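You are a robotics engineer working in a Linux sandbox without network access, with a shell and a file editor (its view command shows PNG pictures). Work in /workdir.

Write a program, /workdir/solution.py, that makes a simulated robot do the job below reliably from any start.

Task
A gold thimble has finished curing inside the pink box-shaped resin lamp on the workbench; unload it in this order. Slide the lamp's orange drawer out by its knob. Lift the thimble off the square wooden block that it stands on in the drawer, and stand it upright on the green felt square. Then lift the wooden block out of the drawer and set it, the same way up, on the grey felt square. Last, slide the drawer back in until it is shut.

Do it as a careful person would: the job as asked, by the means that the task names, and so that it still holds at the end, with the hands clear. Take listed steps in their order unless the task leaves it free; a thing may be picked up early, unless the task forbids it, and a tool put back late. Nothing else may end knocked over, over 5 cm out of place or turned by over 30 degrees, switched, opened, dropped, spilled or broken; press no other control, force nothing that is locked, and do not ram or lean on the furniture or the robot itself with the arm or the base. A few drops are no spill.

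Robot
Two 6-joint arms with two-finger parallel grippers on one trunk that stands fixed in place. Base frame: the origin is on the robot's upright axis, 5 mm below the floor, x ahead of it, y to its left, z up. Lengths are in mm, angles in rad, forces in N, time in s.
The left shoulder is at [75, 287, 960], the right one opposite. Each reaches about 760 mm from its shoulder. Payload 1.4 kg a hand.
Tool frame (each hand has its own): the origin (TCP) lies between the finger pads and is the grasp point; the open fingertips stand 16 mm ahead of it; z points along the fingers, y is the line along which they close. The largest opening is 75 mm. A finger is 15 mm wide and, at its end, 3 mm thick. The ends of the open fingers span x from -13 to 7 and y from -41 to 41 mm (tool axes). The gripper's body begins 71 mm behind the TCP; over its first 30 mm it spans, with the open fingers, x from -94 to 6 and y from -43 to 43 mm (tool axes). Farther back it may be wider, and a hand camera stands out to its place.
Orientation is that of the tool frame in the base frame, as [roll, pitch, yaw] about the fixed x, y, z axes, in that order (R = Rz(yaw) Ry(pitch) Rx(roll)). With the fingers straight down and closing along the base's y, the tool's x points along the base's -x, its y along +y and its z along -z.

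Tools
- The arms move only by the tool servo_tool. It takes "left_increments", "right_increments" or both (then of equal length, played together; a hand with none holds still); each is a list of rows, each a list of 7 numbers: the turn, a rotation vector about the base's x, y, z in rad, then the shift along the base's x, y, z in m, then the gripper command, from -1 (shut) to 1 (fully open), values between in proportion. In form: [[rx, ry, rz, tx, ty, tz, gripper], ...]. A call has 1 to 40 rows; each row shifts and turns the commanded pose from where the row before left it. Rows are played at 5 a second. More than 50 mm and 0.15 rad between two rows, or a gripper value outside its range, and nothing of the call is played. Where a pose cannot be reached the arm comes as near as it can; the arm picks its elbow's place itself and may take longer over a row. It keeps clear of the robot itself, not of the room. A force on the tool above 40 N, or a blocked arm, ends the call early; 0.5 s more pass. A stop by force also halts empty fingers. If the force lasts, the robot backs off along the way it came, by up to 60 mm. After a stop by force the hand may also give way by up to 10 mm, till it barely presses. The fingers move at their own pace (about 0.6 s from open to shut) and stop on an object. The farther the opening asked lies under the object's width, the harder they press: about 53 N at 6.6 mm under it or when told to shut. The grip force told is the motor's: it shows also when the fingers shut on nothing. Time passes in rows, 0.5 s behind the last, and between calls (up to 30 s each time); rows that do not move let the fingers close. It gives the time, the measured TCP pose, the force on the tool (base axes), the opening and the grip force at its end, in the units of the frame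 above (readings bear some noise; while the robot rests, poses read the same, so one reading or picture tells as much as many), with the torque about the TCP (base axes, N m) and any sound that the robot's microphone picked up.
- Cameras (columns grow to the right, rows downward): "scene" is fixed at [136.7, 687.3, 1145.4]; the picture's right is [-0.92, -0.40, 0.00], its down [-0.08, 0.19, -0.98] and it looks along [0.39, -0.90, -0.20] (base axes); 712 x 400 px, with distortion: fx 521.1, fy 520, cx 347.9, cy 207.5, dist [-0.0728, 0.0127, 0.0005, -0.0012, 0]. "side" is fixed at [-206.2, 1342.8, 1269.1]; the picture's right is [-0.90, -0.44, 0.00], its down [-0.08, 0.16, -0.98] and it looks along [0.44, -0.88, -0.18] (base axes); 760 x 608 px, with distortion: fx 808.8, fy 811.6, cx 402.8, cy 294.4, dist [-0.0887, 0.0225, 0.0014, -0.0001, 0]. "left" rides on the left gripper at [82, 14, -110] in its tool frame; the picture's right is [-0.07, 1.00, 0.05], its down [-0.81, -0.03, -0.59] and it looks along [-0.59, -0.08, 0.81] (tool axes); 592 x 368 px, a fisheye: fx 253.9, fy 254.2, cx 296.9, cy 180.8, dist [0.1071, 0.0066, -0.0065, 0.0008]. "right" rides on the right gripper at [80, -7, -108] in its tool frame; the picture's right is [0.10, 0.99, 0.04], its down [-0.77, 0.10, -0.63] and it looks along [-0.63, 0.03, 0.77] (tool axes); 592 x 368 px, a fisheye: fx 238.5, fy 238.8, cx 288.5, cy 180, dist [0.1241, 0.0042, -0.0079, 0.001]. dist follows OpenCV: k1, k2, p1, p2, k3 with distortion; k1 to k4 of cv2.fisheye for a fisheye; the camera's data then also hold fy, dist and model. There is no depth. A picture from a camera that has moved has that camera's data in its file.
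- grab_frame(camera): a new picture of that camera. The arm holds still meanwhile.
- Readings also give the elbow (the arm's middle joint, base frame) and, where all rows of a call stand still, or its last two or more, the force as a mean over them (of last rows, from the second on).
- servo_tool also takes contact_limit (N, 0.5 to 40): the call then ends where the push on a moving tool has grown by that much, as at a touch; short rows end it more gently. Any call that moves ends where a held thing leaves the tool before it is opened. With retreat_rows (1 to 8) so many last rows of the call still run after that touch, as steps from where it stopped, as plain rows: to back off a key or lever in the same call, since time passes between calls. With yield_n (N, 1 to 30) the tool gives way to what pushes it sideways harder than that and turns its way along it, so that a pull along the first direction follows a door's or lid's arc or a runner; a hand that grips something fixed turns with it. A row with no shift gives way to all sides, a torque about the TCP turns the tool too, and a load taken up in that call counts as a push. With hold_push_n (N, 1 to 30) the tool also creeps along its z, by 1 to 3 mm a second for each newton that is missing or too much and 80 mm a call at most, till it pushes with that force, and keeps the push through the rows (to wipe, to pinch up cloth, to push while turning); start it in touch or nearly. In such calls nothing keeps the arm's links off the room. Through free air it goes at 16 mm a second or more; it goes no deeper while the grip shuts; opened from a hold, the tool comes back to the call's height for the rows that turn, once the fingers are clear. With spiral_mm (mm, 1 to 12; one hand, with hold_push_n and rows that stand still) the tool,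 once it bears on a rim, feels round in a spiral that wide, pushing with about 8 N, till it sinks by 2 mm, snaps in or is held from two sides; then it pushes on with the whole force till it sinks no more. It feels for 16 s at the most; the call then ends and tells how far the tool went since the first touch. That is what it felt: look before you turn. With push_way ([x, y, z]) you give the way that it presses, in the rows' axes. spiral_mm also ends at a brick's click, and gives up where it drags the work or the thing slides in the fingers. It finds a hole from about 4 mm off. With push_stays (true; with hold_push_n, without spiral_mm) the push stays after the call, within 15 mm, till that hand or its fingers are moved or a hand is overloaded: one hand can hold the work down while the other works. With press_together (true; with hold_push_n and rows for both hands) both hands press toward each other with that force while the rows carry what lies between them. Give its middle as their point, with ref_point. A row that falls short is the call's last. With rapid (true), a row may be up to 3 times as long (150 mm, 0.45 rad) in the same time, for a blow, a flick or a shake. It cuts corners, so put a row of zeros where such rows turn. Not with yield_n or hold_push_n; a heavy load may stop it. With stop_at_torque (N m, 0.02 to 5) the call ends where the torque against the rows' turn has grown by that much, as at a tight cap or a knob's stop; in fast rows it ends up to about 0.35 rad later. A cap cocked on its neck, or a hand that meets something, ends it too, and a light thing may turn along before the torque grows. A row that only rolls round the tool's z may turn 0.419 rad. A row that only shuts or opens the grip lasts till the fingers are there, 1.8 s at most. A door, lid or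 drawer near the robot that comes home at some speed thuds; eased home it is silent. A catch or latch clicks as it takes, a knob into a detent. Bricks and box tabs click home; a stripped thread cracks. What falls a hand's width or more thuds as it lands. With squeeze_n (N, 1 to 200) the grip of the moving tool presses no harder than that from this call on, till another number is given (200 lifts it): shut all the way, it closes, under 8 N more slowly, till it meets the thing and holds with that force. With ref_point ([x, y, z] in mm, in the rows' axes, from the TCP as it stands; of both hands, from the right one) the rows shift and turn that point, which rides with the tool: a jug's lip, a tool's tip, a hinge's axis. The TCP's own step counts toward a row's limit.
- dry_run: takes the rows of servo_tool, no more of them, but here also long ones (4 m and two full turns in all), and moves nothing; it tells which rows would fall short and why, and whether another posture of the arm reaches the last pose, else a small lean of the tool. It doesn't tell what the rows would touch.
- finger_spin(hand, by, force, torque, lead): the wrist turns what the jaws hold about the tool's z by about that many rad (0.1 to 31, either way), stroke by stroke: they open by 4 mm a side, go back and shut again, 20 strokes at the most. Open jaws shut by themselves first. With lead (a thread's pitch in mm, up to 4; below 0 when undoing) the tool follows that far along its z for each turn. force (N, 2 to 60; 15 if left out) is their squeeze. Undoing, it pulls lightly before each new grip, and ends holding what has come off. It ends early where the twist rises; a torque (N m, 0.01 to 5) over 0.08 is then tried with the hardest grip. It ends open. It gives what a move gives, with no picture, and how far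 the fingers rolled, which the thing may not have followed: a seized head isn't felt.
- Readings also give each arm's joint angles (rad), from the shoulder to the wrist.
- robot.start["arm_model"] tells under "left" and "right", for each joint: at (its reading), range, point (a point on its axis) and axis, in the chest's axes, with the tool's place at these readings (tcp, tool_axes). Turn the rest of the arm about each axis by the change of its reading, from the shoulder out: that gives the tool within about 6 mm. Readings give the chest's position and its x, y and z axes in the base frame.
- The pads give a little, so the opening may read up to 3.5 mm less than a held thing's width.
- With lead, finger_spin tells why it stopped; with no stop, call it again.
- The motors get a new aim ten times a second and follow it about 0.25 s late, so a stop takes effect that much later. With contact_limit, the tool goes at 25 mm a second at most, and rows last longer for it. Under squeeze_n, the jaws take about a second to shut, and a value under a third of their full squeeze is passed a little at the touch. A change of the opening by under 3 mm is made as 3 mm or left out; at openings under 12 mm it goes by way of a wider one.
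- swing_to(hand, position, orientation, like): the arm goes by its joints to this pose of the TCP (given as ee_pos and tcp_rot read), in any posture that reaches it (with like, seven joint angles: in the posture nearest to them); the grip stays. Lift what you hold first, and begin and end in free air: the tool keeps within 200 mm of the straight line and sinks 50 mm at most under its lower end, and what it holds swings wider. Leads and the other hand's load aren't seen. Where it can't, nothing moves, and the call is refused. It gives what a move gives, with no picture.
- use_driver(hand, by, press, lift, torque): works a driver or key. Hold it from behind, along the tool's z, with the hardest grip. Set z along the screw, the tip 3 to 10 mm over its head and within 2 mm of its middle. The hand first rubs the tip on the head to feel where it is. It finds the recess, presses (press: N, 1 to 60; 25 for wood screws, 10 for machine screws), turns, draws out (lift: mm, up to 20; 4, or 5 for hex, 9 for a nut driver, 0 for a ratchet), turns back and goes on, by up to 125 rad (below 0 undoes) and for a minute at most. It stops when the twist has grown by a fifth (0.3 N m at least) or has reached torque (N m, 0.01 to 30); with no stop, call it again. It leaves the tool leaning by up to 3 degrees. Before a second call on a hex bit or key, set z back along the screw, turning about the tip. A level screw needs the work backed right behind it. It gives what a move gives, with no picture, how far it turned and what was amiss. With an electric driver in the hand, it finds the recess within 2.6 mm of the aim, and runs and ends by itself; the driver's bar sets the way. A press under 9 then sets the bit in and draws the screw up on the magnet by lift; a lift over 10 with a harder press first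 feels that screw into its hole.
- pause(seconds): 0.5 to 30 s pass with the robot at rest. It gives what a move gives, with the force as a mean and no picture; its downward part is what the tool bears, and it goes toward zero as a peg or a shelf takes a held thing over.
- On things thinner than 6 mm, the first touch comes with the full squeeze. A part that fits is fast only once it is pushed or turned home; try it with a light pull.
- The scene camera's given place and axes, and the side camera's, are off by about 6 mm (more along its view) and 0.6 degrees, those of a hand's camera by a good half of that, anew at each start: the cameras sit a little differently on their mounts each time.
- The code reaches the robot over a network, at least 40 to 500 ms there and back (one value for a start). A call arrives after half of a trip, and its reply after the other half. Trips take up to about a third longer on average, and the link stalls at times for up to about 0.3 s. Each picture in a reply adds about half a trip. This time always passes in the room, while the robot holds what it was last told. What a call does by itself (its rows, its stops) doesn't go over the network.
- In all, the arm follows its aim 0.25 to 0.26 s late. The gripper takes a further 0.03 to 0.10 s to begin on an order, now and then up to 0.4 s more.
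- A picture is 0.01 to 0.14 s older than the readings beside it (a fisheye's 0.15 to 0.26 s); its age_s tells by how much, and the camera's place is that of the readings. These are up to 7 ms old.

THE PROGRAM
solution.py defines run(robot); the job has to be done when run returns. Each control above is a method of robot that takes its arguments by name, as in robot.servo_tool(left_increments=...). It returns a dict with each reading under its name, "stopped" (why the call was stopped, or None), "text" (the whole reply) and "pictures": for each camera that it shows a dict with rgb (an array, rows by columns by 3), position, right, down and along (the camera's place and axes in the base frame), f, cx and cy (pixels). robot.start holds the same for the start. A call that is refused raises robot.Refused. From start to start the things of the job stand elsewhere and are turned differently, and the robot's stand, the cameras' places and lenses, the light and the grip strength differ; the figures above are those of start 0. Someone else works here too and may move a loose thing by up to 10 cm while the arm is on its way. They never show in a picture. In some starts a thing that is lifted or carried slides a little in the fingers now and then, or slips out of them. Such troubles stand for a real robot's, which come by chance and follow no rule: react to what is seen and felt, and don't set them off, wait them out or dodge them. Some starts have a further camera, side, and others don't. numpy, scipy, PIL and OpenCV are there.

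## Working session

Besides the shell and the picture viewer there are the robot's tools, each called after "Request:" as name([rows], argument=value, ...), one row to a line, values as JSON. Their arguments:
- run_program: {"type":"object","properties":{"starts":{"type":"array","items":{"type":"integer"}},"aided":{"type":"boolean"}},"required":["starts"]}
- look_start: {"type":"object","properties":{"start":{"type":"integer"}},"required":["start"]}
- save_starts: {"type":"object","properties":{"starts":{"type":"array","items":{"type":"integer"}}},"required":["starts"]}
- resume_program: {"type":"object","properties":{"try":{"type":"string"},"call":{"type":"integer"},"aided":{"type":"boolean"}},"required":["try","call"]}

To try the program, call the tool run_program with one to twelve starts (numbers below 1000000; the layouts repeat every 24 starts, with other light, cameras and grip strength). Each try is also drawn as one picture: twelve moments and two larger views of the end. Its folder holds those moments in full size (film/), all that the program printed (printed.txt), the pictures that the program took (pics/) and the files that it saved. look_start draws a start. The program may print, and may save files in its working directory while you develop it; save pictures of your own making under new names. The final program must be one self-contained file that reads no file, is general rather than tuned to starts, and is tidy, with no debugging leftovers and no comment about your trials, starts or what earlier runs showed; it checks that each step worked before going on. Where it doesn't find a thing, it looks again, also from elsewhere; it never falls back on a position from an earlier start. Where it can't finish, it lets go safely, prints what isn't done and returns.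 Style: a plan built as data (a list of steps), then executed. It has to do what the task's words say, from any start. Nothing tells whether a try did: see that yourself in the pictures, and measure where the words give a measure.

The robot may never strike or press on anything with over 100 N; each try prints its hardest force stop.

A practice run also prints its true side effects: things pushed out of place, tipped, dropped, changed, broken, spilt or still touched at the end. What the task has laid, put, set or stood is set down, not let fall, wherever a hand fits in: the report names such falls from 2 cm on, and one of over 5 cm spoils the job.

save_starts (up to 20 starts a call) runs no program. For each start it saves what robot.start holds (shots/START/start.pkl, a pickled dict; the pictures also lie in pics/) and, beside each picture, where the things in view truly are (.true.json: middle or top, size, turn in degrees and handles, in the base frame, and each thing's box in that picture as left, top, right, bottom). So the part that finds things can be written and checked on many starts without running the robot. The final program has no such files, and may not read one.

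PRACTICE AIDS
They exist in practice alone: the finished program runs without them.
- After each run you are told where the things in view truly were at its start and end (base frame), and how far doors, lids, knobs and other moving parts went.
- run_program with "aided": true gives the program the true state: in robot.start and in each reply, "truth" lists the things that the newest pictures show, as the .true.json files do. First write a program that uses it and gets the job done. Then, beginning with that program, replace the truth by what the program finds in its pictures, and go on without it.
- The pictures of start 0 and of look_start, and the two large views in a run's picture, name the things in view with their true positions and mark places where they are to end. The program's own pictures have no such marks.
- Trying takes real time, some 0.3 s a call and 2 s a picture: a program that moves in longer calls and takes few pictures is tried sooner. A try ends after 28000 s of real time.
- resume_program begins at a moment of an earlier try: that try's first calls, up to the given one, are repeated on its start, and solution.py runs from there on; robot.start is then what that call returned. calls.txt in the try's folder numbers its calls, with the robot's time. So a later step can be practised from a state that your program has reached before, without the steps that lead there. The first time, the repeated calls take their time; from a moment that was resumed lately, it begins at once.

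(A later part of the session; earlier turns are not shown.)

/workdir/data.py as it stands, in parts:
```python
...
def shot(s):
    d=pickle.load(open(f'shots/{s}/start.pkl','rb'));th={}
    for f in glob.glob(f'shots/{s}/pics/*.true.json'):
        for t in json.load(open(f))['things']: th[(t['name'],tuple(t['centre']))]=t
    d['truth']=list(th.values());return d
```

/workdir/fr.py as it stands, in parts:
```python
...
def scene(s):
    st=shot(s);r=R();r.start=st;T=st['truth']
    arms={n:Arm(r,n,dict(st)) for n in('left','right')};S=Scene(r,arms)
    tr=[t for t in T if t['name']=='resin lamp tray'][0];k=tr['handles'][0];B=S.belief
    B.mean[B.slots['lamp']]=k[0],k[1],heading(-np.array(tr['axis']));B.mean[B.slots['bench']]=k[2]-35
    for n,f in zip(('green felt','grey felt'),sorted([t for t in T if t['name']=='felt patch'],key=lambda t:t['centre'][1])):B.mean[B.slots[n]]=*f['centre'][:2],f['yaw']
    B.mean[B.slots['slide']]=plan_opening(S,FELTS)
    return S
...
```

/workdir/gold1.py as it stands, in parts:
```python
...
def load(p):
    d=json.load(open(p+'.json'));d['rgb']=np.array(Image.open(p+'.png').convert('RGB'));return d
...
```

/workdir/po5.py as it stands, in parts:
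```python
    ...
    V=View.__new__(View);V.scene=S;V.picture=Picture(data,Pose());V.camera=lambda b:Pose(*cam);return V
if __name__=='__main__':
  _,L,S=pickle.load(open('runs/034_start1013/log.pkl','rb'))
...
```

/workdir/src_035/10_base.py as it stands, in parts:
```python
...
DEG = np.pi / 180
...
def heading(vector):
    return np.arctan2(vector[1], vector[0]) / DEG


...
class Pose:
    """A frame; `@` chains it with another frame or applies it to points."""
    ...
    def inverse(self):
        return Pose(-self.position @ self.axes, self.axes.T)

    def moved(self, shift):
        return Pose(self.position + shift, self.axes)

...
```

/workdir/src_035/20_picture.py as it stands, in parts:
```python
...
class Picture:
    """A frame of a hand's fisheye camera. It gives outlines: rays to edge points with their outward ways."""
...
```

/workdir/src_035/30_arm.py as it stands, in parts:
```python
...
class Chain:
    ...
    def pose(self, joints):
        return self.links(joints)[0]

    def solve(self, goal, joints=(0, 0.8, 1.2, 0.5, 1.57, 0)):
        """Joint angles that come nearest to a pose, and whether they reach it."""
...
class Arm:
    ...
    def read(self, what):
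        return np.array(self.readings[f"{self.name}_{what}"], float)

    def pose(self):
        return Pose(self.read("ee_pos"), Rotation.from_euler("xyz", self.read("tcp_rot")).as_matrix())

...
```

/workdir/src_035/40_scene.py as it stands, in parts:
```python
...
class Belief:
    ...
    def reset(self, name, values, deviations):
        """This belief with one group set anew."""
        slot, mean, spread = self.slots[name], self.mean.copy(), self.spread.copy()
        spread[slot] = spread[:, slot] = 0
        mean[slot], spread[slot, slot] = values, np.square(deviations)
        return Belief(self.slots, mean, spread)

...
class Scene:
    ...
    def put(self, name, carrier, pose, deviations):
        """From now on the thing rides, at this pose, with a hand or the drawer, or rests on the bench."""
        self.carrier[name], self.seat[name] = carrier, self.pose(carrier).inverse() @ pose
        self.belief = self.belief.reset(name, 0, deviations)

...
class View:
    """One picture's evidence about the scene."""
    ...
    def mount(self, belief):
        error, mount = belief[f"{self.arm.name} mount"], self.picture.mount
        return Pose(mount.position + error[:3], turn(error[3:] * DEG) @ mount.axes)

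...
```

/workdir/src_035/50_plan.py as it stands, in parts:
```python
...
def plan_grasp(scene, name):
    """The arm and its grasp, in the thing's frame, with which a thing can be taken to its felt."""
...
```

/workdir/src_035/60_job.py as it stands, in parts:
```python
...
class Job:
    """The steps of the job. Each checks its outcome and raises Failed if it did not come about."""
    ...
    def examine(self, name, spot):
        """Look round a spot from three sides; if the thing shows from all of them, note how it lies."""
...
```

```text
truly, at the start (base frame, mm): resin lamp tray middle [701.0, -37.0, 881.0], slid to 0.0 (shut 0.0, open 105.0); felt patch middle [412.0, -173.0, 865.0], turned 43.0 degrees; printing block middle [706.0, -37.0, 887.0], turned -89.0 degrees; felt patch middle [502.0, 70.0, 865.0], turned 30.0 degrees; felt flower middle [421.0, 168.0, 865.0], turned -90.0 degrees; resin pendant middle [416.0, -18.0, 866.0], turned -76.0 degrees; resin pendant middle [436.0, -85.0, 866.0], turned -89.0 degrees; wooden tag middle [438.0, 241.0, 865.0], turned -92.0 degrees; tape cassette middle [513.0, -321.0, 870.0], turned -72.0 degrees; glue gun dock power switch middle [632.0, 152.0, 887.0], turned to -10.0 degrees (shut -10.0, open 10.0); glue gun trigger middle [682.0, 183.0, 962.0], slid to -0.0 (shut 0.0, open 9.0)
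truly, at the end (base frame, mm): resin lamp tray middle [701.0, -37.0, 881.0], slid to 0.0 (shut 0.0, open 105.0); thimble middle [416.0, -175.0, 878.0], turned -95.0 degrees; felt patch middle [412.0, -174.0, 865.0], turned 43.0 degrees; printing block middle [505.0, 68.0, 880.0], turned -51.0 degrees; felt patch middle [502.0, 70.0, 865.0], turned 30.0 degrees; wooden tag middle [438.0, 241.0, 865.0], turned -92.0 degrees; felt flower middle [421.0, 168.0, 865.0], turned -90.0 degrees; tape cassette middle [513.0, -321.0, 870.0], turned -72.0 degrees; resin pendant middle [436.0, -85.0, 866.0], turned -89.0 degrees; resin pendant middle [416.0, -18.0, 866.0], turned -76.0 degrees; glue gun dock power switch middle [632.0, 152.0, 887.0], turned to -10.0 degrees (shut -10.0, open 10.0); glue gun trigger middle [682.0, 183.0, 962.0], slid to -0.0 (shut 0.0, open 9.0); label printer text key middle [670.0, -222.0, 914.0], slid to -0.0 (shut 0.0, open 3.0); chipboard tag middle [490.0, -495.0, 864.0], turned -87.0 degrees; label printer print key middle [671.0, -292.0, 914.0], slid to -0.0 (shut 0.0, open 3.0); glue gun middle [707.0, 183.0, 951.0], turned -89.0 degrees
truly, parts that move: resin lamp tray slides from 0 (shut) to 105 (open) mm: 0 at the start, 0 to 102.7 on the way, 0 at the end; glue gun dock power switch turns from -10 (shut) to 10 (open) degrees: -10 at the start, -10 to -10 on the way, -10 at the end; glue gun trigger slides from 0 (shut) to 9 (open) mm: -0 at the start, -0 to -0 on the way, -0 at the end; embosser crank turns from 0 (shut) to 1080 (open) degrees: 0 at the start, 0 to 0 on the way, 0 at the end; embosser roller turns from 0 (shut) to 360 (open) degrees: 0 at the start, 0 to 0 on the way, 0 at the end; label printer text key slides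 from 0 (shut) to 3 (open) mm: -0 at the start, -0 to -0 on the way, -0 at the end; label printer print key slides from 0 (shut) to 3 (open) mm: -0 at the start, -0 to -0 on the way, -0 at the end; resin lamp start key slides from 0 (shut) to 3 (open) mm: -0 at the start, -0 to -0 on the way, -0 at the end
Done: find the lamp and the felts
Done: slide the drawer out
Done: stand the thimble on the green felt
Done: set the block on the grey felt
Done: see that the block does not overhang its felt
Done: slide the drawer shut
Done: see that the thimble still stands on its felt
Done: see that the block is still on its felt
Done: see that the block is the same way up

start 71234: the program ran to its end; ended at 236 s after 173 calls; force stops 0; side effects: none; picture: runs/037_start71234/film.png
truly, at the start (base frame, mm): resin lamp tray middle [669.0, -110.0, 876.0], slid to 0.0 (shut 0.0, open 105.0); felt patch middle [383.0, -257.0, 859.0], turned 39.0 degrees; printing block middle [674.0, -111.0, 882.0], turned -95.0 degrees; felt patch middle [520.0, 7.0, 859.0], turned 144.0 degrees; resin pendant middle [395.0, -140.0, 860.0], turned -41.0 degrees; resin pendant middle [392.0, -57.0, 860.0], turned -66.0 degrees; felt flower middle [421.0, 135.0, 859.0], turned -96.0 degrees; wooden tag middle [462.0, 216.0, 859.0], turned -62.0 degrees; tape cassette middle [460.0, -375.0, 865.0], turned -143.0 degrees; chipboard tag middle [353.0, -472.0, 858.0], turned -93.0 degrees; glue gun dock power switch middle [621.0, 85.0, 881.0], turned to -10.0 degrees (shut -10.0, open 10.0); label printer text key middle [619.0, -292.0, 908.0], slid to -0.0 (shut 0.0, open 3.0); resin lamp start key middle [660.0, -160.0, 948.0], slid to -0.0 (shut 0.0, open 3.0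); label printer print key middle [613.0, -361.0, 908.0], slid to -0.0 (shut 0.0, open 3.0); glue gun trigger middle [673.0, 110.0, 956.0], slid to -0.0 (shut 0.0, open 9.0); glue gun dock middle [668.0, 111.0, 877.0], turned -95.0 degrees
truly, at the end (base frame, mm): resin lamp tray middle [669.0, -111.0, 876.0], slid to 0.0 (shut 0.0, open 105.0); thimble middle [388.0, -256.0, 873.0], turned -108.0 degrees; felt patch middle [383.0, -258.0, 859.0], turned 40.0 degrees; printing block middle [521.0, 9.0, 874.0], turned -29.0 degrees; felt patch middle [520.0, 7.0, 859.0], turned 144.0 degrees; wooden tag middle [462.0, 216.0, 859.0], turned -62.0 degrees; felt flower middle [421.0, 135.0, 859.0], turned -96.0 degrees; resin pendant middle [395.0, -140.0, 860.0], turned -41.0 degrees; tape cassette middle [460.0, -375.0, 865.0], turned -143.0 degrees; resin pendant middle [392.0, -57.0, 860.0], turned -66.0 degrees; label printer text key middle [619.0, -292.0, 908.0], slid to -0.0 (shut 0.0, open 3.0); chipboard tag middle [353.0, -472.0, 858.0], turned -93.0 degrees; label printer print key middle [613.0, -361.0, 908.0], slid to -0.0 (shut 0.0, open 3.0); glue gun dock power switch middle [621.0, 85.0, 881.0], turned to -10.0 degrees (shut -10.0, open 10.0); glue gun trigger middle [673.0, 110.0, 956.0], slid to -0.0 (shut 0.0, open 9.0); resin lamp start key middle [660.0, -160.0, 948.0], slid to -0.0 (shut 0.0, open 3.0)
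truly, parts that move: resin lamp tray slides from 0 (shut) to 105 (open) mm: 0 at the start, 0 to 103.7 on the way, 0 at the end; glue gun dock power switch turns from -10 (shut) to 10 (open) degrees: -10 at the start, -10 to -10 on the way, -10 at the end; label printer text key slides from 0 (shut) to 3 (open) mm: -0 at the start, -0 to -0 on the way, -0 at the end; resin lamp start key slides from 0 (shut) to 3 (open) mm: -0 at the start, -0 to -0 on the way, -0 at the end; label printer print key slides from 0 (shut) to 3 (open) mm: -0 at the start, -0 to -0 on the way, -0 at the end; glue gun trigger slides from 0 (shut) to 9 (open) mm: -0 at the start, -0 to -0 on the way, -0 at the end; embosser crank turns from 0 (shut) to 1080 (open) degrees: 0 at the start, 0 to 0 on the way, 0 at the end; embosser roller turns from 0 (shut) to 360 (open) degrees: 0 at the start, 0 to 0 on the way, 0 at the end
Done: find the lamp and the felts
Done: slide the drawer out
Done: stand the thimble on the green felt
Trouble with 'set the block on the grey felt': stopped in row 7 (right hand): the held thing left the tool; the commanded pose is now the measured one
Done: set the block on the grey felt
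Done: see that the block does not overhang its felt
Done: slide the drawer shut
Done: see that the thimble still stands on its felt
Done: see that the block is still on its felt
Done: see that the block is the same way up

start 80417: the program ran to its end; ended at 204 s after 154 calls; force stops 0; side effects: none; picture: runs/037_start80417/film.png
truly, at the start (base frame, mm): resin lamp tray middle [680.0, -50.0, 874.0], slid to 0.0 (shut 0.0, open 105.0); felt patch middle [492.0, -56.0, 858.0], turned -86.0 degrees; printing block middle [686.0, -51.0, 880.0], turned -95.0 degrees; felt patch middle [483.0, 98.0, 858.0], turned -48.0 degrees; resin pendant middle [405.0, -63.0, 859.0], turned -95.0 degrees; felt flower middle [432.0, 199.0, 858.0], turned -93.0 degrees; resin pendant middle [399.0, 3.0, 859.0], turned -126.0 degrees; tape cassette middle [428.0, -341.0, 863.0], turned -88.0 degrees; wooden tag middle [467.0, 322.0, 858.0], turned -37.0 degrees; chipboard tag middle [402.0, -415.0, 857.0], turned -92.0 degrees; glue gun dock power switch middle [631.0, 144.0, 880.0], turned to -10.0 degrees (shut -10.0, open 10.0); label printer text key middle [630.0, -232.0, 907.0], slid to -0.0 (shut 0.0, open 3.0); label printer print key middle [624.0, -302.0, 907.0], slid to -0.0 (shut 0.0, open 3.0); rubber stamp middle [541.0, -405.0, 890.0], turned -153.0 degrees; resin lamp start key middle [671.0, -100.0, 947.0], slid to -0.0 (shut 0.0, open 3.0); glue gun trigger middle [684.0, 170.0, 955.0], slid to -0.0 (shut 0.0, open 9.0)
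truly, at the end (base frame, mm): resin lamp tray middle [680.0, -49.0, 874.0], slid to 0.0 (shut 0.0, open 105.0); thimble middle [494.0, -57.0, 872.0], turned -94.0 degrees; felt patch middle [492.0, -56.0, 858.0], turned -86.0 degrees; printing block middle [482.0, 98.0, 873.0], turned -48.0 degrees; felt patch middle [483.0, 98.0, 858.0], turned -48.0 degrees; felt flower middle [432.0, 199.0, 858.0], turned -93.0 degrees; tape cassette middle [428.0, -341.0, 863.0], turned -88.0 degrees; wooden tag middle [467.0, 322.0, 858.0], turned -37.0 degrees; resin pendant middle [405.0, -63.0, 859.0], turned -95.0 degrees; chipboard tag middle [402.0, -415.0, 857.0], turned -92.0 degrees; label printer text key middle [630.0, -232.0, 907.0], slid to -0.0 (shut 0.0, open 3.0); label printer print key middle [624.0, -302.0, 907.0], slid to -0.0 (shut 0.0, open 3.0); rubber stamp middle [541.0, -405.0, 890.0], turned -153.0 degrees; resin pendant middle [399.0, 3.0, 859.0], turned -126.0 degrees; glue gun dock power switch middle [631.0, 144.0, 880.0], turned to -10.0 degrees (shut -10.0, open 10.0); glue gun trigger middle [684.0, 170.0, 955.0], slid to -0.0 (shut 0.0, open 9.0)
truly, parts that move: resin lamp tray slides from 0 (shut) to 105 (open) mm: 0 at the start, 0 to 101.2 on the way, 0 at the end; glue gun dock power switch turns from -10 (shut) to 10 (open) degrees: -10 at the start, -10 to -10 on the way, -10 at the end; label printer text key slides from 0 (shut) to 3 (open) mm: -0 at the start, -0 to -0 on the way, -0 at the end; label printer print key slides from 0 (shut) to 3 (open) mm: -0 at the start, -0 to -0 on the way, -0 at the end; resin lamp start key slides from 0 (shut) to 3 (open) mm: -0 at the start, -0 to -0 on the way, -0 at the end; glue gun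 trigger slides from 0 (shut) to 9 (open) mm: -0 at the start, -0 to -0 on the way, -0 at the end; embosser crank turns from 0 (shut) to 1080 (open) degrees: 0 at the start, 0 to 0 on the way, 0 at the end
Done: find the lamp and the felts
Done: slide the drawer out
Done: stand the thimble on the green felt
Done: set the block on the grey felt
Done: see that the block does not overhang its felt
Done: slide the drawer shut
Done: see that the thimble still stands on its felt
Done: see that the block is still on its felt
Done: see that the block is the same way up

start 90555: the program ran to its end; ended at 185 s after 144 calls; force stops 0; side effects: none; picture: runs/037_start90555/film.png
truly, at the start (base frame, mm): resin lamp tray middle [701.0, -37.0, 881.0], slid to 0.0 (shut 0.0, open 105.0); thimble middle [706.0, -37.0, 909.0], turned -89.0 degrees; felt patch middle [412.0, -173.0, 865.0], turned 43.0 degrees; printing block middle [706.0, -37.0, 887.0], turned -89.0 degrees; felt patch middle [502.0, 70.0, 865.0], turned 30.0 degrees; resin pendant middle [436.0, -85.0, 866.0], turned -89.0 degrees; felt flower middle [421.0, 168.0, 865.0], turned -90.0 degrees; resin pendant middle [416.0, -18.0, 866.0], turned -76.0 degrees; wooden tag middle [438.0, 241.0, 865.0], turned -92.0 degrees; tape cassette middle [513.0, -321.0, 870.0], turned -72.0 degrees; label printer text key middle [669.0, -223.0, 914.0], slid to -0.0 (shut 0.0, open 3.0); glue gun dock power switch middle [632.0, 152.0, 887.0], turned to -10.0 degrees (shut -10.0, open 10.0); resin lamp start key middle [697.0, -87.0, 954.0], slid to -0.0 (shut 0.0, open 3.0); label printer print key middle [671.0, -293.0, 914.0], slid to -0.0 (shut 0.0, open 3.0); chipboard tag middle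 [489.0, -495.0, 864.0], turned -87.0 degrees; glue gun trigger middle [682.0, 183.0, 962.0], slid to -0.0 (shut 0.0, open 9.0)
truly, at the end (base frame, mm): resin lamp tray middle [701.0, -37.0, 881.0], slid to 0.0 (shut 0.0, open 105.0); thimble middle [415.0, -170.0, 878.0], turned -91.0 degrees; felt patch middle [412.0, -173.0, 865.0], turned 43.0 degrees; printing block middle [501.0, 69.0, 880.0], turned -52.0 degrees; felt patch middle [502.0, 70.0, 865.0], turned 30.0 degrees; wooden tag middle [438.0, 241.0, 865.0], turned -92.0 degrees; felt flower middle [421.0, 168.0, 865.0], turned -90.0 degrees; tape cassette middle [513.0, -321.0, 870.0], turned -72.0 degrees; resin pendant middle [436.0, -85.0, 866.0], turned -89.0 degrees; resin pendant middle [416.0, -18.0, 866.0], turned -76.0 degrees; glue gun dock power switch middle [632.0, 152.0, 887.0], turned to -10.0 degrees (shut -10.0, open 10.0); glue gun trigger middle [682.0, 183.0, 962.0], slid to -0.0 (shut 0.0, open 9.0); label printer text key middle [669.0, -223.0, 914.0], slid to -0.0 (shut 0.0, open 3.0); chipboard tag middle [489.0, -495.0, 864.0], turned -87.0 degrees; label printer print key middle [671.0, -293.0, 914.0], slid to -0.0 (shut 0.0, open 3.0); glue gun middle [707.0, 183.0, 951.0], turned -89.0 degrees
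truly, parts that move: resin lamp tray slides from 0 (shut) to 105 (open) mm: 0 at the start, 0 to 103.2 on the way, 0 at the end; label printer text key slides from 0 (shut) to 3 (open) mm: -0 at the start, -0 to -0 on the way, -0 at the end; glue gun dock power switch turns from -10 (shut) to 10 (open) degrees: -10 at the start, -10 to -10 on the way, -10 at the end; resin lamp start key slides from 0 (shut) to 3 (open) mm: -0 at the start, -0 to -0 on the way, -0 at the end; label printer print key slides from 0 (shut) to 3 (open) mm: -0 at the start, -0 to -0 on the way, -0 at the end; glue gun trigger slides from 0 (shut) to 9 (open) mm: -0 at the start, -0 to -0 on the way, -0 at the end; embosser crank turns from 0 (shut) to 1080 (open) degrees: 0 at the start, 0 to 0 on the way, 0 at the end; embosser roller turns from 0 (shut) to 360 (open) degrees: 0 at the start, 0 to 0 on the way, 0 at the end
Done: find the lamp and the felts
Done: slide the drawer out
Done: stand the thimble on the green felt
Done: set the block on the grey felt
Done: see that the block does not overhang its felt
Done: slide the drawer shut
Done: see that the thimble still stands on its felt
Done: see that the block is still on its felt
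Done: see that the block is the same way up

start 123456: the program ran to its end; ended at 207 s after 142 calls; force stops 0; side effects: none; picture: runs/037_start123456/film.png
truly, at the start (base frame, mm): resin lamp tray middle [729.0, 17.0, 884.0], slid to 0.0 (shut 0.0, open 105.0); felt patch middle [470.0, -148.0, 868.0], turned 136.0 degrees; printing block middle [735.0, 17.0, 890.0], turned -92.0 degrees; felt patch middle [552.0, 174.0, 868.0], turned -103.0 degrees; resin pendant middle [443.0, 44.0, 869.0], turned -127.0 degrees; felt flower middle [465.0, 241.0, 868.0], turned -93.0 degrees; resin pendant middle [445.0, -23.0, 869.0], turned -45.0 degrees; wooden tag middle [472.0, 395.0, 868.0], turned -134.0 degrees; tape cassette middle [523.0, -343.0, 873.0], turned -36.0 degrees; chipboard tag middle [443.0, -412.0, 867.0], turned -92.0 degrees; glue gun dock power switch middle [670.0, 209.0, 890.0], turned to -10.0 degrees (shut -10.0, open 10.0); glue gun trigger middle [721.0, 238.0, 965.0], slid to -0.0 (shut 0.0, open 9.0)
truly, at the end (base frame, mm): resin lamp tray middle [729.0, 17.0, 884.0], slid to 0.0 (shut 0.0, open 105.0); thimble middle [475.0, -145.0, 882.0], turned -100.0 degrees; felt patch middle [470.0, -148.0, 868.0], turned 136.0 degrees; printing block middle [554.0, 176.0, 883.0], turned -104.0 degrees; felt patch middle [552.0, 174.0, 868.0], turned -103.0 degrees; felt flower middle [465.0, 241.0, 868.0], turned -93.0 degrees; tape cassette middle [523.0, -343.0, 873.0], turned -36.0 degrees; wooden tag middle [472.0, 395.0, 868.0], turned -134.0 degrees; chipboard tag middle [443.0, -412.0, 867.0], turned -92.0 degrees; resin pendant middle [443.0, 44.0, 869.0], turned -127.0 degrees; resin pendant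 middle [445.0, -23.0, 869.0], turned -45.0 degrees; rubber stamp middle [591.0, -376.0, 900.0], turned -115.0 degrees; glue gun dock power switch middle [670.0, 209.0, 890.0], turned to -10.0 degrees (shut -10.0, open 10.0); label printer print key middle [687.0, -237.0, 917.0], slid to -0.0 (shut 0.0, open 3.0); label printer text key middle [689.0, -167.0, 917.0], slid to -0.0 (shut 0.0, open 3.0); glue gun trigger middle [721.0, 238.0, 965.0], slid to -0.0 (shut 0.0, open 9.0)
truly, parts that move: resin lamp tray slides from 0 (shut) to 105 (open) mm: 0 at the start, 0 to 103.8 on the way, 0 at the end; glue gun dock power switch turns from -10 (shut) to 10 (open) degrees: -10 at the start, -10 to -10 on the way, -10 at the end; glue gun trigger slides from 0 (shut) to 9 (open) mm: -0 at the start, -0 to -0 on the way, -0 at the end; embosser crank turns from 0 (shut) to 1080 (open) degrees: 0 at the start, 0 to 0 on the way, 0 at the end; label printer print key slides from 0 (shut) to 3 (open) mm: -0 at the start, -0 to -0 on the way, -0 at the end; label printer text key slides from 0 (shut) to 3 (open) mm: -0 at the start, -0 to -0 on the way, -0 at the end; resin lamp start key slides from 0 (shut) to 3 (open) mm: -0 at the start, -0 to -0 on the way, -0 at the end
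Done: find the lamp and the felts
Done: slide the drawer out
Done: stand the thimble on the green felt
Done: set the block on the grey felt
Done: see that the block does not overhang its felt
Done: slide the drawer shut
Done: see that the thimble still stands on its felt
Done: see that the block is still on its felt
Done: see that the block is the same way up

start 234569: the program ran to its end; ended at 217 s after 152 calls; force stops 0; side effects: none; picture: runs/037_start234569/film.png
truly, at the start (base frame, mm): resin lamp tray middle [680.0, -50.0, 874.0], slid to 0.0 (shut 0.0, open 105.0); thimble middle [686.0, -51.0, 904.0], turned -95.0 degrees; felt patch middle [492.0, -56.0, 858.0], turned -86.0 degrees; printing block middle [686.0, -51.0, 880.0], turned -95.0 degrees; felt patch middle [483.0, 98.0, 858.0], turned -48.0 degrees; resin pendant middle [405.0, -63.0, 859.0], turned -95.0 degrees; resin pendant middle [399.0, 3.0, 859.0], turned -126.0 degrees; felt flower middle [432.0, 199.0, 858.0], turned -93.0 degrees; tape cassette middle [428.0, -341.0, 863.0], turned -88.0 degrees; wooden tag middle [467.0, 322.0, 858.0], turned -37.0 degrees; chipboard tag middle [402.0, -415.0, 857.0], turned -92.0 degrees; glue gun dock power switch middle [631.0, 144.0, 880.0], turned to -10.0 degrees (shut -10.0, open 10.0); label printer text key middle [630.0, -232.0, 907.0], slid to -0.0 (shut 0.0, open 3.0); resin lamp start key middle [671.0, -100.0, 947.0], slid to -0.0 (shut 0.0, open 3.0); label printer print key middle [624.0, -302.0, 907.0], slid to -0.0 (shut 0.0, open 3.0); rubber stamp middle [541.0, -405.0, 890.0], turned -153.0 degrees
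truly, at the end (base frame, mm): resin lamp tray middle [679.0, -49.0, 874.0], slid to 0.0 (shut 0.0, open 105.0); thimble middle [489.0, -57.0, 872.0], turned -105.0 degrees; felt patch middle [492.0, -56.0, 858.0], turned -86.0 degrees; printing block middle [485.0, 95.0, 873.0], turned -47.0 degrees; felt patch middle [483.0, 98.0, 858.0], turned -48.0 degrees; felt flower middle [432.0, 199.0, 858.0], turned -93.0 degrees; wooden tag middle [467.0, 322.0, 858.0], turned -37.0 degrees; tape cassette middle [428.0, -341.0, 863.0], turned -88.0 degrees; chipboard tag middle [402.0, -415.0, 857.0], turned -92.0 degrees; resin pendant middle [405.0, -63.0, 859.0], turned -95.0 degrees; rubber stamp middle [541.0, -405.0, 890.0], turned -153.0 degrees; label printer text key middle [630.0, -232.0, 907.0], slid to -0.0 (shut 0.0, open 3.0); label printer print key middle [624.0, -302.0, 907.0], slid to -0.0 (shut 0.0, open 3.0); resin pendant middle [399.0, 3.0, 859.0], turned -126.0 degrees; glue gun dock power switch middle [631.0, 144.0, 880.0], turned to -10.0 degrees (shut -10.0, open 10.0); glue gun trigger middle [684.0, 170.0, 955.0], slid to -0.0 (shut 0.0, open 9.0)
truly, parts that move: resin lamp tray slides from 0 (shut) to 105 (open) mm: 0 at the start, 0 to 104.2 on the way, 0 at the end; glue gun dock power switch turns from -10 (shut) to 10 (open) degrees: -10 at the start, -10 to -10 on the way, -10 at the end; label printer text key slides from 0 (shut) to 3 (open) mm: -0 at the start, -0 to -0 on the way, -0 at the end; resin lamp start key slides from 0 (shut) to 3 (open) mm: -0 at the start, -0 to -0 on the way, -0 at the end; label printer print key slides from 0 (shut) to 3 (open) mm: -0 at the start, -0 to -0 on the way, -0 at the end; glue gun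 trigger slides from 0 (shut) to 9 (open) mm: -0 at the start, -0 to -0 on the way, -0 at the end; embosser crank turns from 0 (shut) to 1080 (open) degrees: 0 at the start, 0 to 0 on the way, 0 at the end
Done: find the lamp and the felts
Done: slide the drawer out
Done: stand the thimble on the green felt
Done: set the block on the grey felt
Done: see that the block does not overhang its felt
Done: slide the drawer shut
Done: see that the thimble still stands on its felt
Done: see that the block is still on its felt
Done: see that the block is the same way up

start 345681: the program ran to its end; ended at 242 s after 151 calls; force stops 0; side effects: none; picture: runs/037_start345681/film.png
truly, at the start (base frame, mm): resin lamp tray middle [715.0, -46.0, 887.0], slid to 0.0 (shut 0.0, open 105.0); thimble middle [721.0, -46.0, 916.0], turned -91.0 degrees; felt patch middle [538.0, -86.0, 870.0], turned 142.0 degrees; printing block middle [721.0, -46.0, 893.0], turned -91.0 degrees; felt patch middle [438.0, 94.0, 870.0], turned 89.0 degrees; resin pendant middle [427.0, -86.0, 871.0], turned -37.0 degrees; resin pendant middle [432.0, -13.0, 871.0], turned -128.0 degrees; felt flower middle [441.0, 192.0, 870.0], turned -87.0 degrees; tape cassette middle [515.0, -327.0, 876.0], turned -109.0 degrees; wooden tag middle [460.0, 293.0, 870.0], turned -100.0 degrees; label printer text key middle [677.0, -230.0, 919.0], slid to -0.0 (shut 0.0, open 3.0); chipboard tag middle [461.0, -486.0, 869.0], turned -75.0 degrees; label printer print key middle [675.0, -300.0, 919.0], slid to -0.0 (shut 0.0, open 3.0); resin lamp start key middle [710.0, -96.0, 959.0], slid to -0.0 (shut 0.0, open 3.0); glue gun dock power switch middle [655.0, 146.0, 892.0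], turned to -10.0 degrees (shut -10.0, open 10.0)
truly, at the end (base frame, mm): resin lamp tray middle [714.0, -46.0, 887.0], slid to 0.0 (shut 0.0, open 105.0); thimble middle [530.0, -87.0, 885.0], turned -76.0 degrees; felt patch middle [538.0, -86.0, 870.0], turned 142.0 degrees; printing block middle [438.0, 93.0, 885.0], turned -45.0 degrees; felt patch middle [438.0, 94.0, 870.0], turned 89.0 degrees; felt flower middle [441.0, 192.0, 870.0], turned -87.0 degrees; wooden tag middle [460.0, 293.0, 870.0], turned -100.0 degrees; tape cassette middle [515.0, -327.0, 876.0], turned -109.0 degrees; resin pendant middle [427.0, -86.0, 871.0], turned -37.0 degrees; resin pendant middle [432.0, -13.0, 871.0], turned -128.0 degrees; chipboard tag middle [461.0, -486.0, 869.0], turned -75.0 degrees; label printer text key middle [677.0, -230.0, 919.0], slid to -0.0 (shut 0.0, open 3.0); label printer print key middle [675.0, -300.0, 919.0], slid to -0.0 (shut 0.0, open 3.0); glue gun dock power switch middle [655.0, 146.0, 892.0], turned to -10.0 degrees (shut -10.0, open 10.0); glue gun trigger middle [706.0, 174.0, 967.0], slid to -0.0 (shut 0.0, open 9.0); leather patch middle [455.0, 540.0, 870.0], turned -91.0 degrees
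truly, parts that move: resin lamp tray slides from 0 (shut) to 105 (open) mm: 0 at the start, 0 to 105 on the way, 0 at the end; label printer text key slides from 0 (shut) to 3 (open) mm: -0 at the start, -0 to -0 on the way, -0 at the end; label printer print key slides from 0 (shut) to 3 (open) mm: -0 at the start, -0 to -0 on the way, -0 at the end; resin lamp start key slides from 0 (shut) to 3 (open) mm: -0 at the start, -0 to -0 on the way, -0 at the end; glue gun dock power switch turns from -10 (shut) to 10 (open) degrees: -10 at the start, -10 to -10 on the way, -10 at the end; glue gun trigger slides from 0 (shut) to 9 (open) mm: -0 at the start, -0 to -0 on the way, -0 at the end; embosser crank turns from 0 (shut) to 1080 (open) degrees: 0 at the start, 0 to 0 on the way, 0 at the end
Done: find the lamp and the felts
Done: slide the drawer out
Done: stand the thimble on the green felt
Done: set the block on the grey felt
Done: see that the block does not overhang its felt
Done: slide the drawer shut
Done: see that the thimble still stands on its felt
Done: see that the block is still on its felt
Done: see that the block is the same way up

start 456790: the program ran to its end; ended at 189 s after 112 calls; force stops 0; side effects: none; picture: runs/037_start456790/film.png
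truly, at the start (base frame, mm): resin lamp tray middle [728.0, 61.0, 878.0], slid to 0.0 (shut 0.0, open 105.0); thimble middle [734.0, 62.0, 908.0], turned -86.0 degrees; felt patch middle [546.0, -152.0, 862.0], turned 11.0 degrees; printing block middle [734.0, 62.0, 884.0], turned -86.0 degrees; felt patch middle [487.0, 158.0, 862.0], turned -77.0 degrees; resin pendant middle [443.0, 59.0, 863.0], turned -65.0 degrees; felt flower middle [431.0, 264.0, 862.0], turned -87.0 degrees; resin pendant middle [465.0, -8.0, 863.0], turned -57.0 degrees; wooden tag middle [433.0, 394.0, 862.0], turned -62.0 degrees; chipboard tag middle [493.0, -359.0, 861.0], turned -107.0 degrees; glue gun dock power switch middle [649.0, 246.0, 884.0], turned to -10.0 degrees (shut -10.0, open 10.0); tape cassette middle [559.0, -297.0, 867.0], turned -139.0 degrees; glue gun trigger middle [697.0, 279.0, 959.0], slid to -0.0 (shut 0.0, open 9.0); glue gun dock middle [692.0, 279.0, 879.0], turned -86.0 degrees
truly, at the end (base frame, mm): resin lamp tray middle [627.0, 53.0, 878.0], slid to 101.9 (shut 0.0, open 105.0); thimble middle [547.0, -155.0, 876.0], turned -109.0 degrees; felt patch middle [546.0, -152.0, 862.0], turned 11.0 degrees; printing block middle [631.0, 59.0, 884.0], turned -86.0 degrees; felt patch middle [487.0, 158.0, 862.0], turned -77.0 degrees; felt flower middle [431.0, 264.0, 862.0], turned -87.0 degrees; wooden tag middle [433.0, 394.0, 862.0], turned -62.0 degrees; chipboard tag middle [493.0, -359.0, 861.0], turned -107.0 degrees; tape cassette middle [559.0, -297.0, 867.0], turned -139.0 degrees; resin pendant middle [443.0, 59.0, 863.0], turned -65.0 degrees; resin pendant middle [465.0, -8.0, 863.0], turned -57.0 degrees; glue gun dock power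 switch middle [649.0, 246.0, 884.0], turned to -10.0 degrees (shut -10.0, open 10.0); rubber stamp middle [617.0, -398.0, 894.0], turned -103.0 degrees; glue gun trigger middle [697.0, 279.0, 959.0], slid to -0.0 (shut 0.0, open 9.0); glue gun middle [722.0, 281.0, 948.0], turned -86.0 degrees; label printer print key middle [714.0, -196.0, 911.0], slid to -0.0 (shut 0.0, open 3.0)
truly, parts that move: resin lamp tray slides from 0 (shut) to 105 (open) mm: 0 at the start, 0 to 102 on the way, 101.9 at the end; glue gun dock power switch turns from -10 (shut) to 10 (open) degrees: -10 at the start, -10 to -10 on the way, -10 at the end; glue gun trigger slides from 0 (shut) to 9 (open) mm: -0 at the start, -0 to -0 on the way, -0 at the end; resin lamp start key slides from 0 (shut) to 3 (open) mm: -0 at the start, -0 to -0 on the way, -0 at the end; label printer text key slides from 0 (shut) to 3 (open) mm: -0 at the start, -0 to -0 on the way, -0 at the end; label printer print key slides from 0 (shut) to 3 (open) mm: -0 at the start, -0 to -0 on the way, -0 at the end; label printer lid turns from 0 (shut) to 100 (open) degrees: -0 at the start, -0 to -0 on the way, -0 at the end
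Done: find the lamp and the felts
Done: slide the drawer out
Done: stand the thimble on the green felt
Trouble with 'set the block on the grey felt': stopped in row 4 (left hand): the held thing left the tool; the commanded pose is now the measured one
Trouble with 'set the block on the grey felt': no hand can get there
Trouble with 'set the block on the grey felt': no hand can get there
Trouble with 'set the block on the grey felt': no hand can get there
Trouble with 'set the block on the grey felt': no hand can get there
Trouble with 'set the block on the grey felt': no hand can get there
Not done: set the block on the grey felt; see that the block does not overhang its felt; slide the drawer shut; see that the thimble still stands on its felt; see that the block is still on its felt; see that the block is the same way up

start 567904: the program ran to its end; ended at 234 s after 153 calls; force stops 0; side effects: none; picture: runs/037_start567904/film.png
truly, at the start (base frame, mm): resin lamp tray middle [706.0, 6.0, 885.0], slid to 0.0 (shut 0.0, open 105.0); thimble middle [711.0, 6.0, 915.0], turned -86.0 degrees; felt patch middle [546.0, -41.0, 869.0], turned 81.0 degrees; printing block middle [711.0, 6.0, 891.0], turned -86.0 degrees; felt patch middle [497.0, 235.0, 869.0], turned -18.0 degrees; felt flower middle [404.0, 201.0, 868.0], turned -80.0 degrees; resin pendant middle [439.0, -56.0, 869.0], turned -101.0 degrees; resin pendant middle [429.0, 15.0, 869.0], turned -69.0 degrees; wooden tag middle [399.0, 309.0, 868.0], turned -60.0 degrees; glue gun dock power switch middle [627.0, 190.0, 890.0], turned to -10.0 degrees (shut -10.0, open 10.0); chipboard tag middle [455.0, -423.0, 867.0], turned -80.0 degrees; tape cassette middle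 [524.0, -382.0, 874.0], turned -141.0 degrees; glue gun trigger middle [675.0, 224.0, 965.0], slid to -0.0 (shut 0.0, open 9.0)
truly, at the end (base frame, mm): resin lamp tray middle [706.0, 6.0, 885.0], slid to 0.0 (shut 0.0, open 105.0); thimble middle [542.0, -52.0, 883.0], turned -71.0 degrees; felt patch middle [546.0, -41.0, 869.0], turned 81.0 degrees; printing block middle [494.0, 236.0, 884.0], turned -99.0 degrees; felt patch middle [497.0, 235.0, 869.0], turned -18.0 degrees; felt flower middle [404.0, 201.0, 868.0], turned -80.0 degrees; wooden tag middle [399.0, 309.0, 868.0], turned -60.0 degrees; resin pendant middle [439.0, -56.0, 869.0], turned -101.0 degrees; chipboard tag middle [455.0, -423.0, 867.0], turned -80.0 degrees; tape cassette middle [524.0, -382.0, 874.0], turned -141.0 degrees; resin pendant middle [429.0, 15.0, 869.0], turned -69.0 degrees; glue gun dock power switch middle [627.0, 190.0, 890.0], turned to -10.0 degrees (shut -10.0, open 10.0); glue gun trigger middle [675.0, 224.0, 965.0], slid to -0.0 (shut 0.0, open 9.0); glue gun middle [700.0, 226.0, 955.0], turned -86.0 degrees; glue gun dock middle [670.0, 224.0, 886.0], turned -86.0 degrees; label printer print key middle [690.0, -251.0, 917.0], slid to -0.0 (shut 0.0, open 3.0)
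truly, parts that move: resin lamp tray slides from 0 (shut) to 105 (open) mm: 0 at the start, 0 to 103.7 on the way, 0 at the end; glue gun dock power switch turns from -10 (shut) to 10 (open) degrees: -10 at the start, -10 to -10 on the way, -10 at the end; glue gun trigger slides from 0 (shut) to 9 (open) mm: -0 at the start, -0 to -0 on the way, -0 at the end; embosser crank turns from 0 (shut) to 1080 (open) degrees: 0 at the start, 0 to 0 on the way, 0 at the end; label printer print key slides from 0 (shut) to 3 (open) mm: -0 at the start, -0 to -0 on the way, -0 at the end; label printer text key slides from 0 (shut) to 3 (open) mm: -0 at the start, -0 to -0 on the way, -0 at the end; resin lamp start key slides from 0 (shut) to 3 (open) mm: -0 at the start, -0 to -0 on the way, -0 at the end; embosser roller turns from 0 (shut) to 360 (open) degrees: 0 at the start, 0 to 0 on the way, 0 at the end
Done: find the lamp and the felts
Done: slide the drawer out
Done: stand the thimble on the green felt
Done: set the block on the grey felt
Done: see that the block does not overhang its felt
Done: slide the drawer shut
Done: see that the thimble still stands on its felt
Done: see that the block is still on its felt
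Done: see that the block is the same way up
```

```bash
cd /workdir; ls runs/037_start456790/pics/*.png | xargs -n1 basename | tail -22 | tr '\n' ' '; sed -n 60,90p runs/037_start456790/calls.txt | tr '\n' ';'; python - <<'E'
from PIL import Image,ImageDraw
import glob
ps=sorted(glob.glob('/workdir/runs/037_start456790/pics/*.png'))[-19:-10]
M=Image.new('RGB',(3*540,3*336))
for i,n in enumerate(ps):
    t=Image.open(n).convert('RGB').resize((540,336),Image.LANCZOS);ImageDraw.Draw(t).text((3,3),n.split('/')[-1],fill='white');M.paste(t,(540*(i%3),336*(i//3)))
M.save('/workdir/m.png')
E
```

```text
074_left.png 077_left.png 081_left.png 083_left.png 088_left.png 091_left.png 093_left.png 099_right.png 106_left.png 108_left.png 111_left.png 113_left.png 117_right.png 119_left.png 122_right.png 124_left.png 126_right.png 128_left.png 131_right.png 133_left.png 135_right.png 137_left.png 60 96.3 s grab_frame;61 98.9 s servo_tool;62 99.3 s grab_frame;63 102.4 s servo_tool;64 104.5 s servo_tool;65 104.8 s grab_frame;66 109.5 s servo_tool;67 109.9 s grab_frame;68 111.7 s servo_tool;69 115.0 s servo_tool;70 116.2 s servo_tool;71 116.6 s grab_frame;72 118.5 s servo_tool;73 118.8 s grab_frame;74 121.1 s servo_tool;75 121.4 s grab_frame;76 123.1 s servo_tool;77 125.9 s servo_tool;78 128.9 s servo_tool;79 131.6 s servo_tool;80 132.0 s grab_frame;81 134.2 s servo_tool;82 136.3 s servo_tool;83 138.0 s servo_tool;84 141.4 s servo_tool;85 141.8 s grab_frame;86 145.4 s servo_tool;87 145.8 s grab_frame;88 149.4 s servo_tool;89 150.1 s grab_frame;90 155.1 s servo_tool;
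```

View /workdir/m.png

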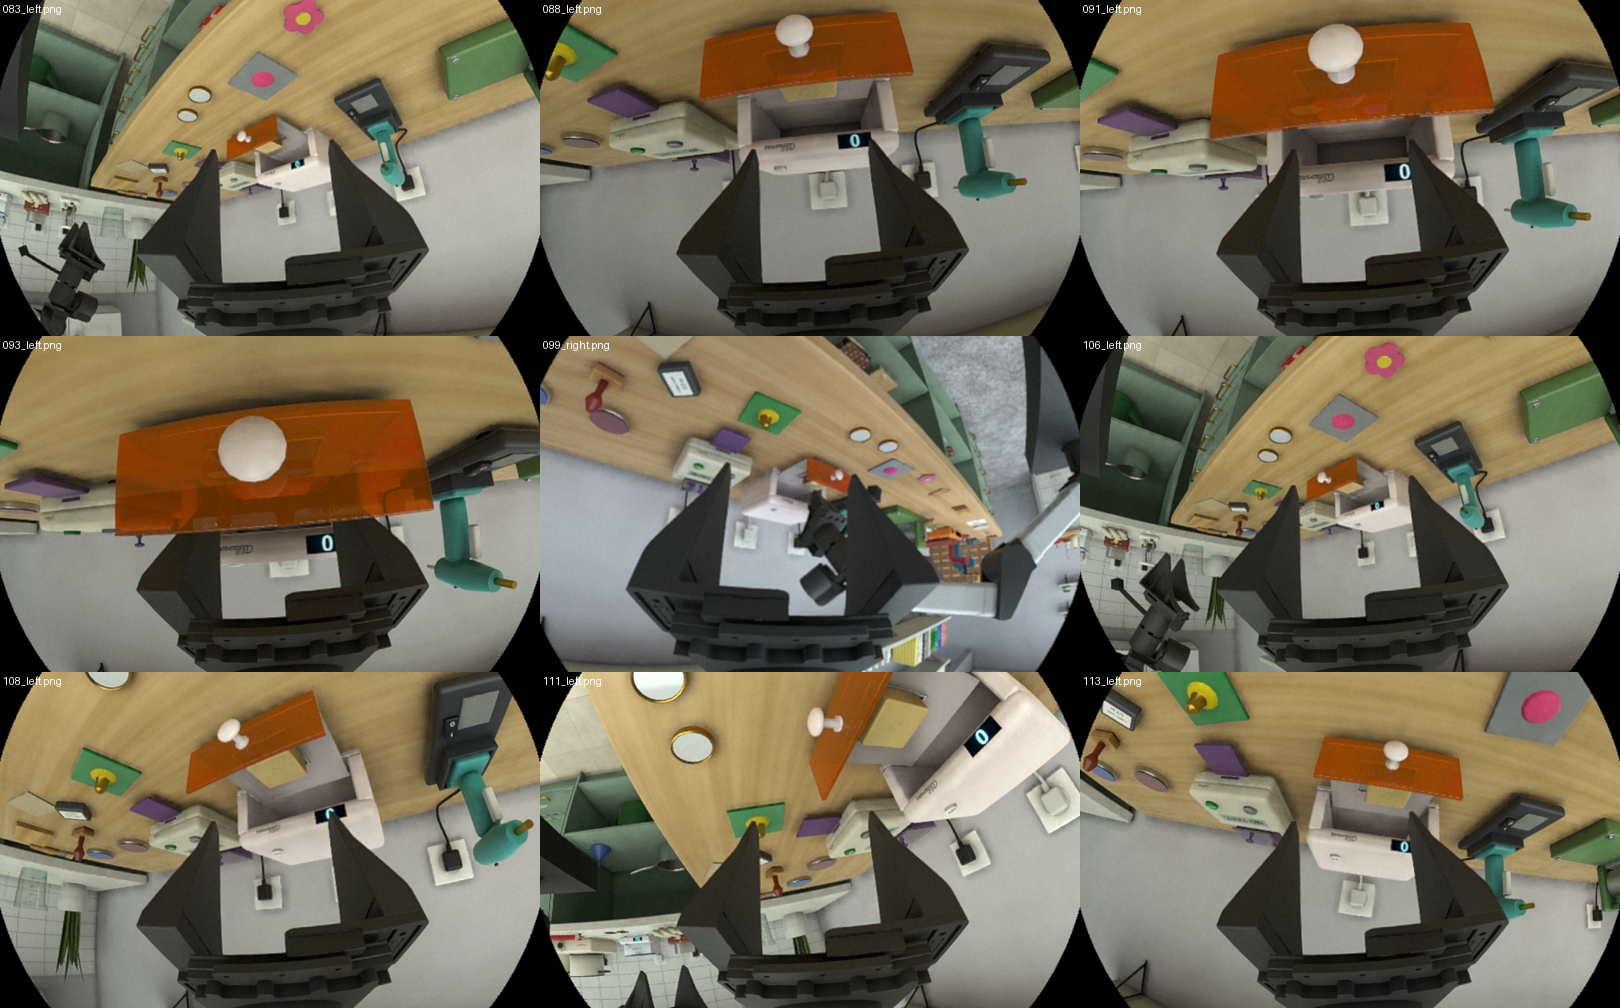

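Request:
save_starts(starts=[456790,71234])

```text
shots/456790: start.pkl, pics/000_scene.true.json, pics/000_right.true.json, pics/000_left.true.json, pics/000_side.true.json
shots/71234: start.pkl, pics/000_scene.true.json, pics/000_right.true.json, pics/000_left.true.json, pics/000_side.true.json
```

```bash
cd /workdir && cat data.py | head -20; cat runs/037_start456790/pics/113_left.json | tr -d ' \n' | cut -c1-600; echo; ls runs/037_start71234/pics/*.png | xargs -n1 basename | sed -n 36,58p | tr '\n' ' '; echo; grep -l "guess block" runs/*/dev.txt
```

```text
import pickle,glob,json,numpy as np
def runlog(r):
    x=pickle.load(open(f'runs/{r}/log.pkl','rb'));return x[0],x[-1]
def shot(s):
    d=pickle.load(open(f'shots/{s}/start.pkl','rb'));th={}
    for f in glob.glob(f'shots/{s}/pics/*.true.json'):
        for t in json.load(open(f))['things']: th[(t['name'],tuple(t['centre']))]=t
    d['truth']=list(th.values());return d
{"position":[415.4,16.6,1036.2],"right":[-0.0921,0.9852,-0.1446],"down":[0.3574,0.1683,0.9187],"along":[0.9294,0.0329,-0.3676],"f":248.6,"cx":295.5,"cy":177.3,"fy":248.9,"dist":[0.0765,0.0072,-0.0046,0.0005],"model":"fisheye","age_s":0.191}

093_right.png 101_right.png 103_left.png 106_left.png 108_left.png 111_left.png 117_right.png 119_right.png 121_right.png 126_right.png 129_right.png 131_right.png 133_right.png 137_right.png 139_right.png 142_left.png 144_left.png 146_left.png 153_left.png 155_right.png 157_right.png 159_right.png 164_right.png 
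runs/018_start6/dev.txt
runs/019_start210/dev.txt
runs/021_start13/dev.txt
runs/021_start20/dev.txt
runs/021_start7/dev.txt
runs/022_start20/dev.txt
runs/022_start209/dev.txt
runs/022_start5/dev.txt
runs/022_start7/dev.txt
runs/023_start243/dev.txt
runs/028_start2412/dev.txt
runs/028_start2419/dev.txt
runs/032_start3004/dev.txt
runs/033_start3002/dev.txt
runs/033_start3003/dev.txt
runs/034_start1015/dev.txt
runs/034_start1016/dev.txt
```

```bash
cd /workdir && cat > rp2.py <<'E'
# replay saved pictures of a clean try (arm readings rebuilt from the cameras' places)
import sys,time
from data import *
from PIL import Image
for f in sorted(glob.glob('src/[1-6]*.py')):exec(compile(open(f).read(),f,'exec'))
np.set_printoptions(linewidth=220,suppress=True,precision=1)
class Fake:
    def __init__(s,run,start):
        s.run=run;s.start=shot(start);s.J=Job(s);s.mounts={n:Picture(s.start['pictures'][n],a.pose()).mount for n,a in s.J.scene.arms.items()}
    def at(s,n):
        p=glob.glob(f'runs/{s.run}/pics/{n:03d}_*.png')[0];name=p.split('_')[-1][:-4];d=json.load(open(p[:-4]+'.json'));d['rgb']=np.array(Image.open(p).convert('RGB'));s.d=d
        a=s.J.scene.arms[name];t=Picture(d,Pose()).mount@s.mounts[name].inverse();q=np.zeros(7);q[a.chain.used]=a.chain.solve(t)[0]
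        a.readings.update({f'{name}_ee_pos':t.position,f'{name}_tcp_rot':Rotation.from_matrix(t.axes).as_euler('xyz'),f'{name}_joint angles':q});return a
    def grab_frame(s,camera):return {'pictures':{camera:s.d}}
    def look(s,n):return s.J.scene.look(s.at(n))
def desc(S,p):
    l=S.pose('drawer').inverse()@p;return f"{l.position} yaw {(heading(l.axes[:,0])+45)%90-45:.0f} tilt {np.arccos(min(1,l.axes[2,2]))/DEG:.0f}"
def prep(run,start,pre):
    F=Fake(run,start);S=F.J.scene;F.look(2);F.look(5);S.belief=S.belief.reset('slide',101,3);S.put('thimble','bench',S.pose('green felt').moved(6*Z),[4,4,2,2,2,4])
    for n in pre[:-1]:F.look(n)
    print('before',desc(S,S.pose('block')),'slide',S.slide);S.lost.add('block');S.put('block','bench',S.pose('block').moved(Z*30),1);F.look(pre[-1]);return F,S
if __name__=='__main__':
  for run,start,pre,ex in(('037_start456790',456790,(83,88,91,106),(108,111,113)),('037_start71234',71234,(103,),(106,108,111))):
    F,S=prep(run,start,pre);it=iter(ex);J=F.J;J.park=lambda *a:0;J.look_down=lambda *a:F.look(next(it))
    g0=View.guesses
    def g(V,*a):
        r=g0(V,*a);print('  view',sorted(V.sighted),'%.2f'%r[0][0],desc(S,r[0][1]));return r
    View.guesses=g;print(J.examine('block',S.pose('block').position),desc(S,S.pose('block')),S.carrier,'slide',S.slide);View.guesses=g0
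    try:a,gr=plan_grasp(S,'block');print(a.name)
    except Failed as e:print(e)
E
python rp2.py
```

```text
before [74.   0.2 12.4] yaw 0 tilt 0 slide 100.3970550501518
  view ['drawer', 'green felt', 'lamp', 'thimble'] 0.46 [ 104.3 -101.2   13.6] yaw -35 tilt 3
  view ['drawer', 'green felt', 'lamp'] 0.42 [ 122.4 -118.     1. ] yaw -41 tilt 2
  view ['drawer', 'green felt', 'grey felt', 'lamp', 'thimble'] 0.37 [ 117.2 -112.1    1.3] yaw -13 tilt 2
True [ 117.2 -112.1    1.3] yaw -13 tilt 2 {'thimble': 'bench', 'block': 'bench'} slide 99.7973590262604
no hand can get there
before [76.  0. 13.] yaw 0 tilt 0 slide 101.0
  view ['drawer', 'green felt', 'grey felt', 'lamp', 'thimble'] 0.50 [72.3 53.9  7.7] yaw -4 tilt 3
  view ['drawer', 'green felt', 'lamp', 'thimble'] 0.42 [67.8 61.7 13.4] yaw 1 tilt 2
  view ['drawer', 'grey felt', 'lamp'] 0.43 [65.2 57.5 13.3] yaw -2 tilt 1
True [65.2 57.5 13.3] yaw -2 tilt 1 {'thimble': 'bench', 'block': 'drawer'} slide 98.26660642727316
right
```

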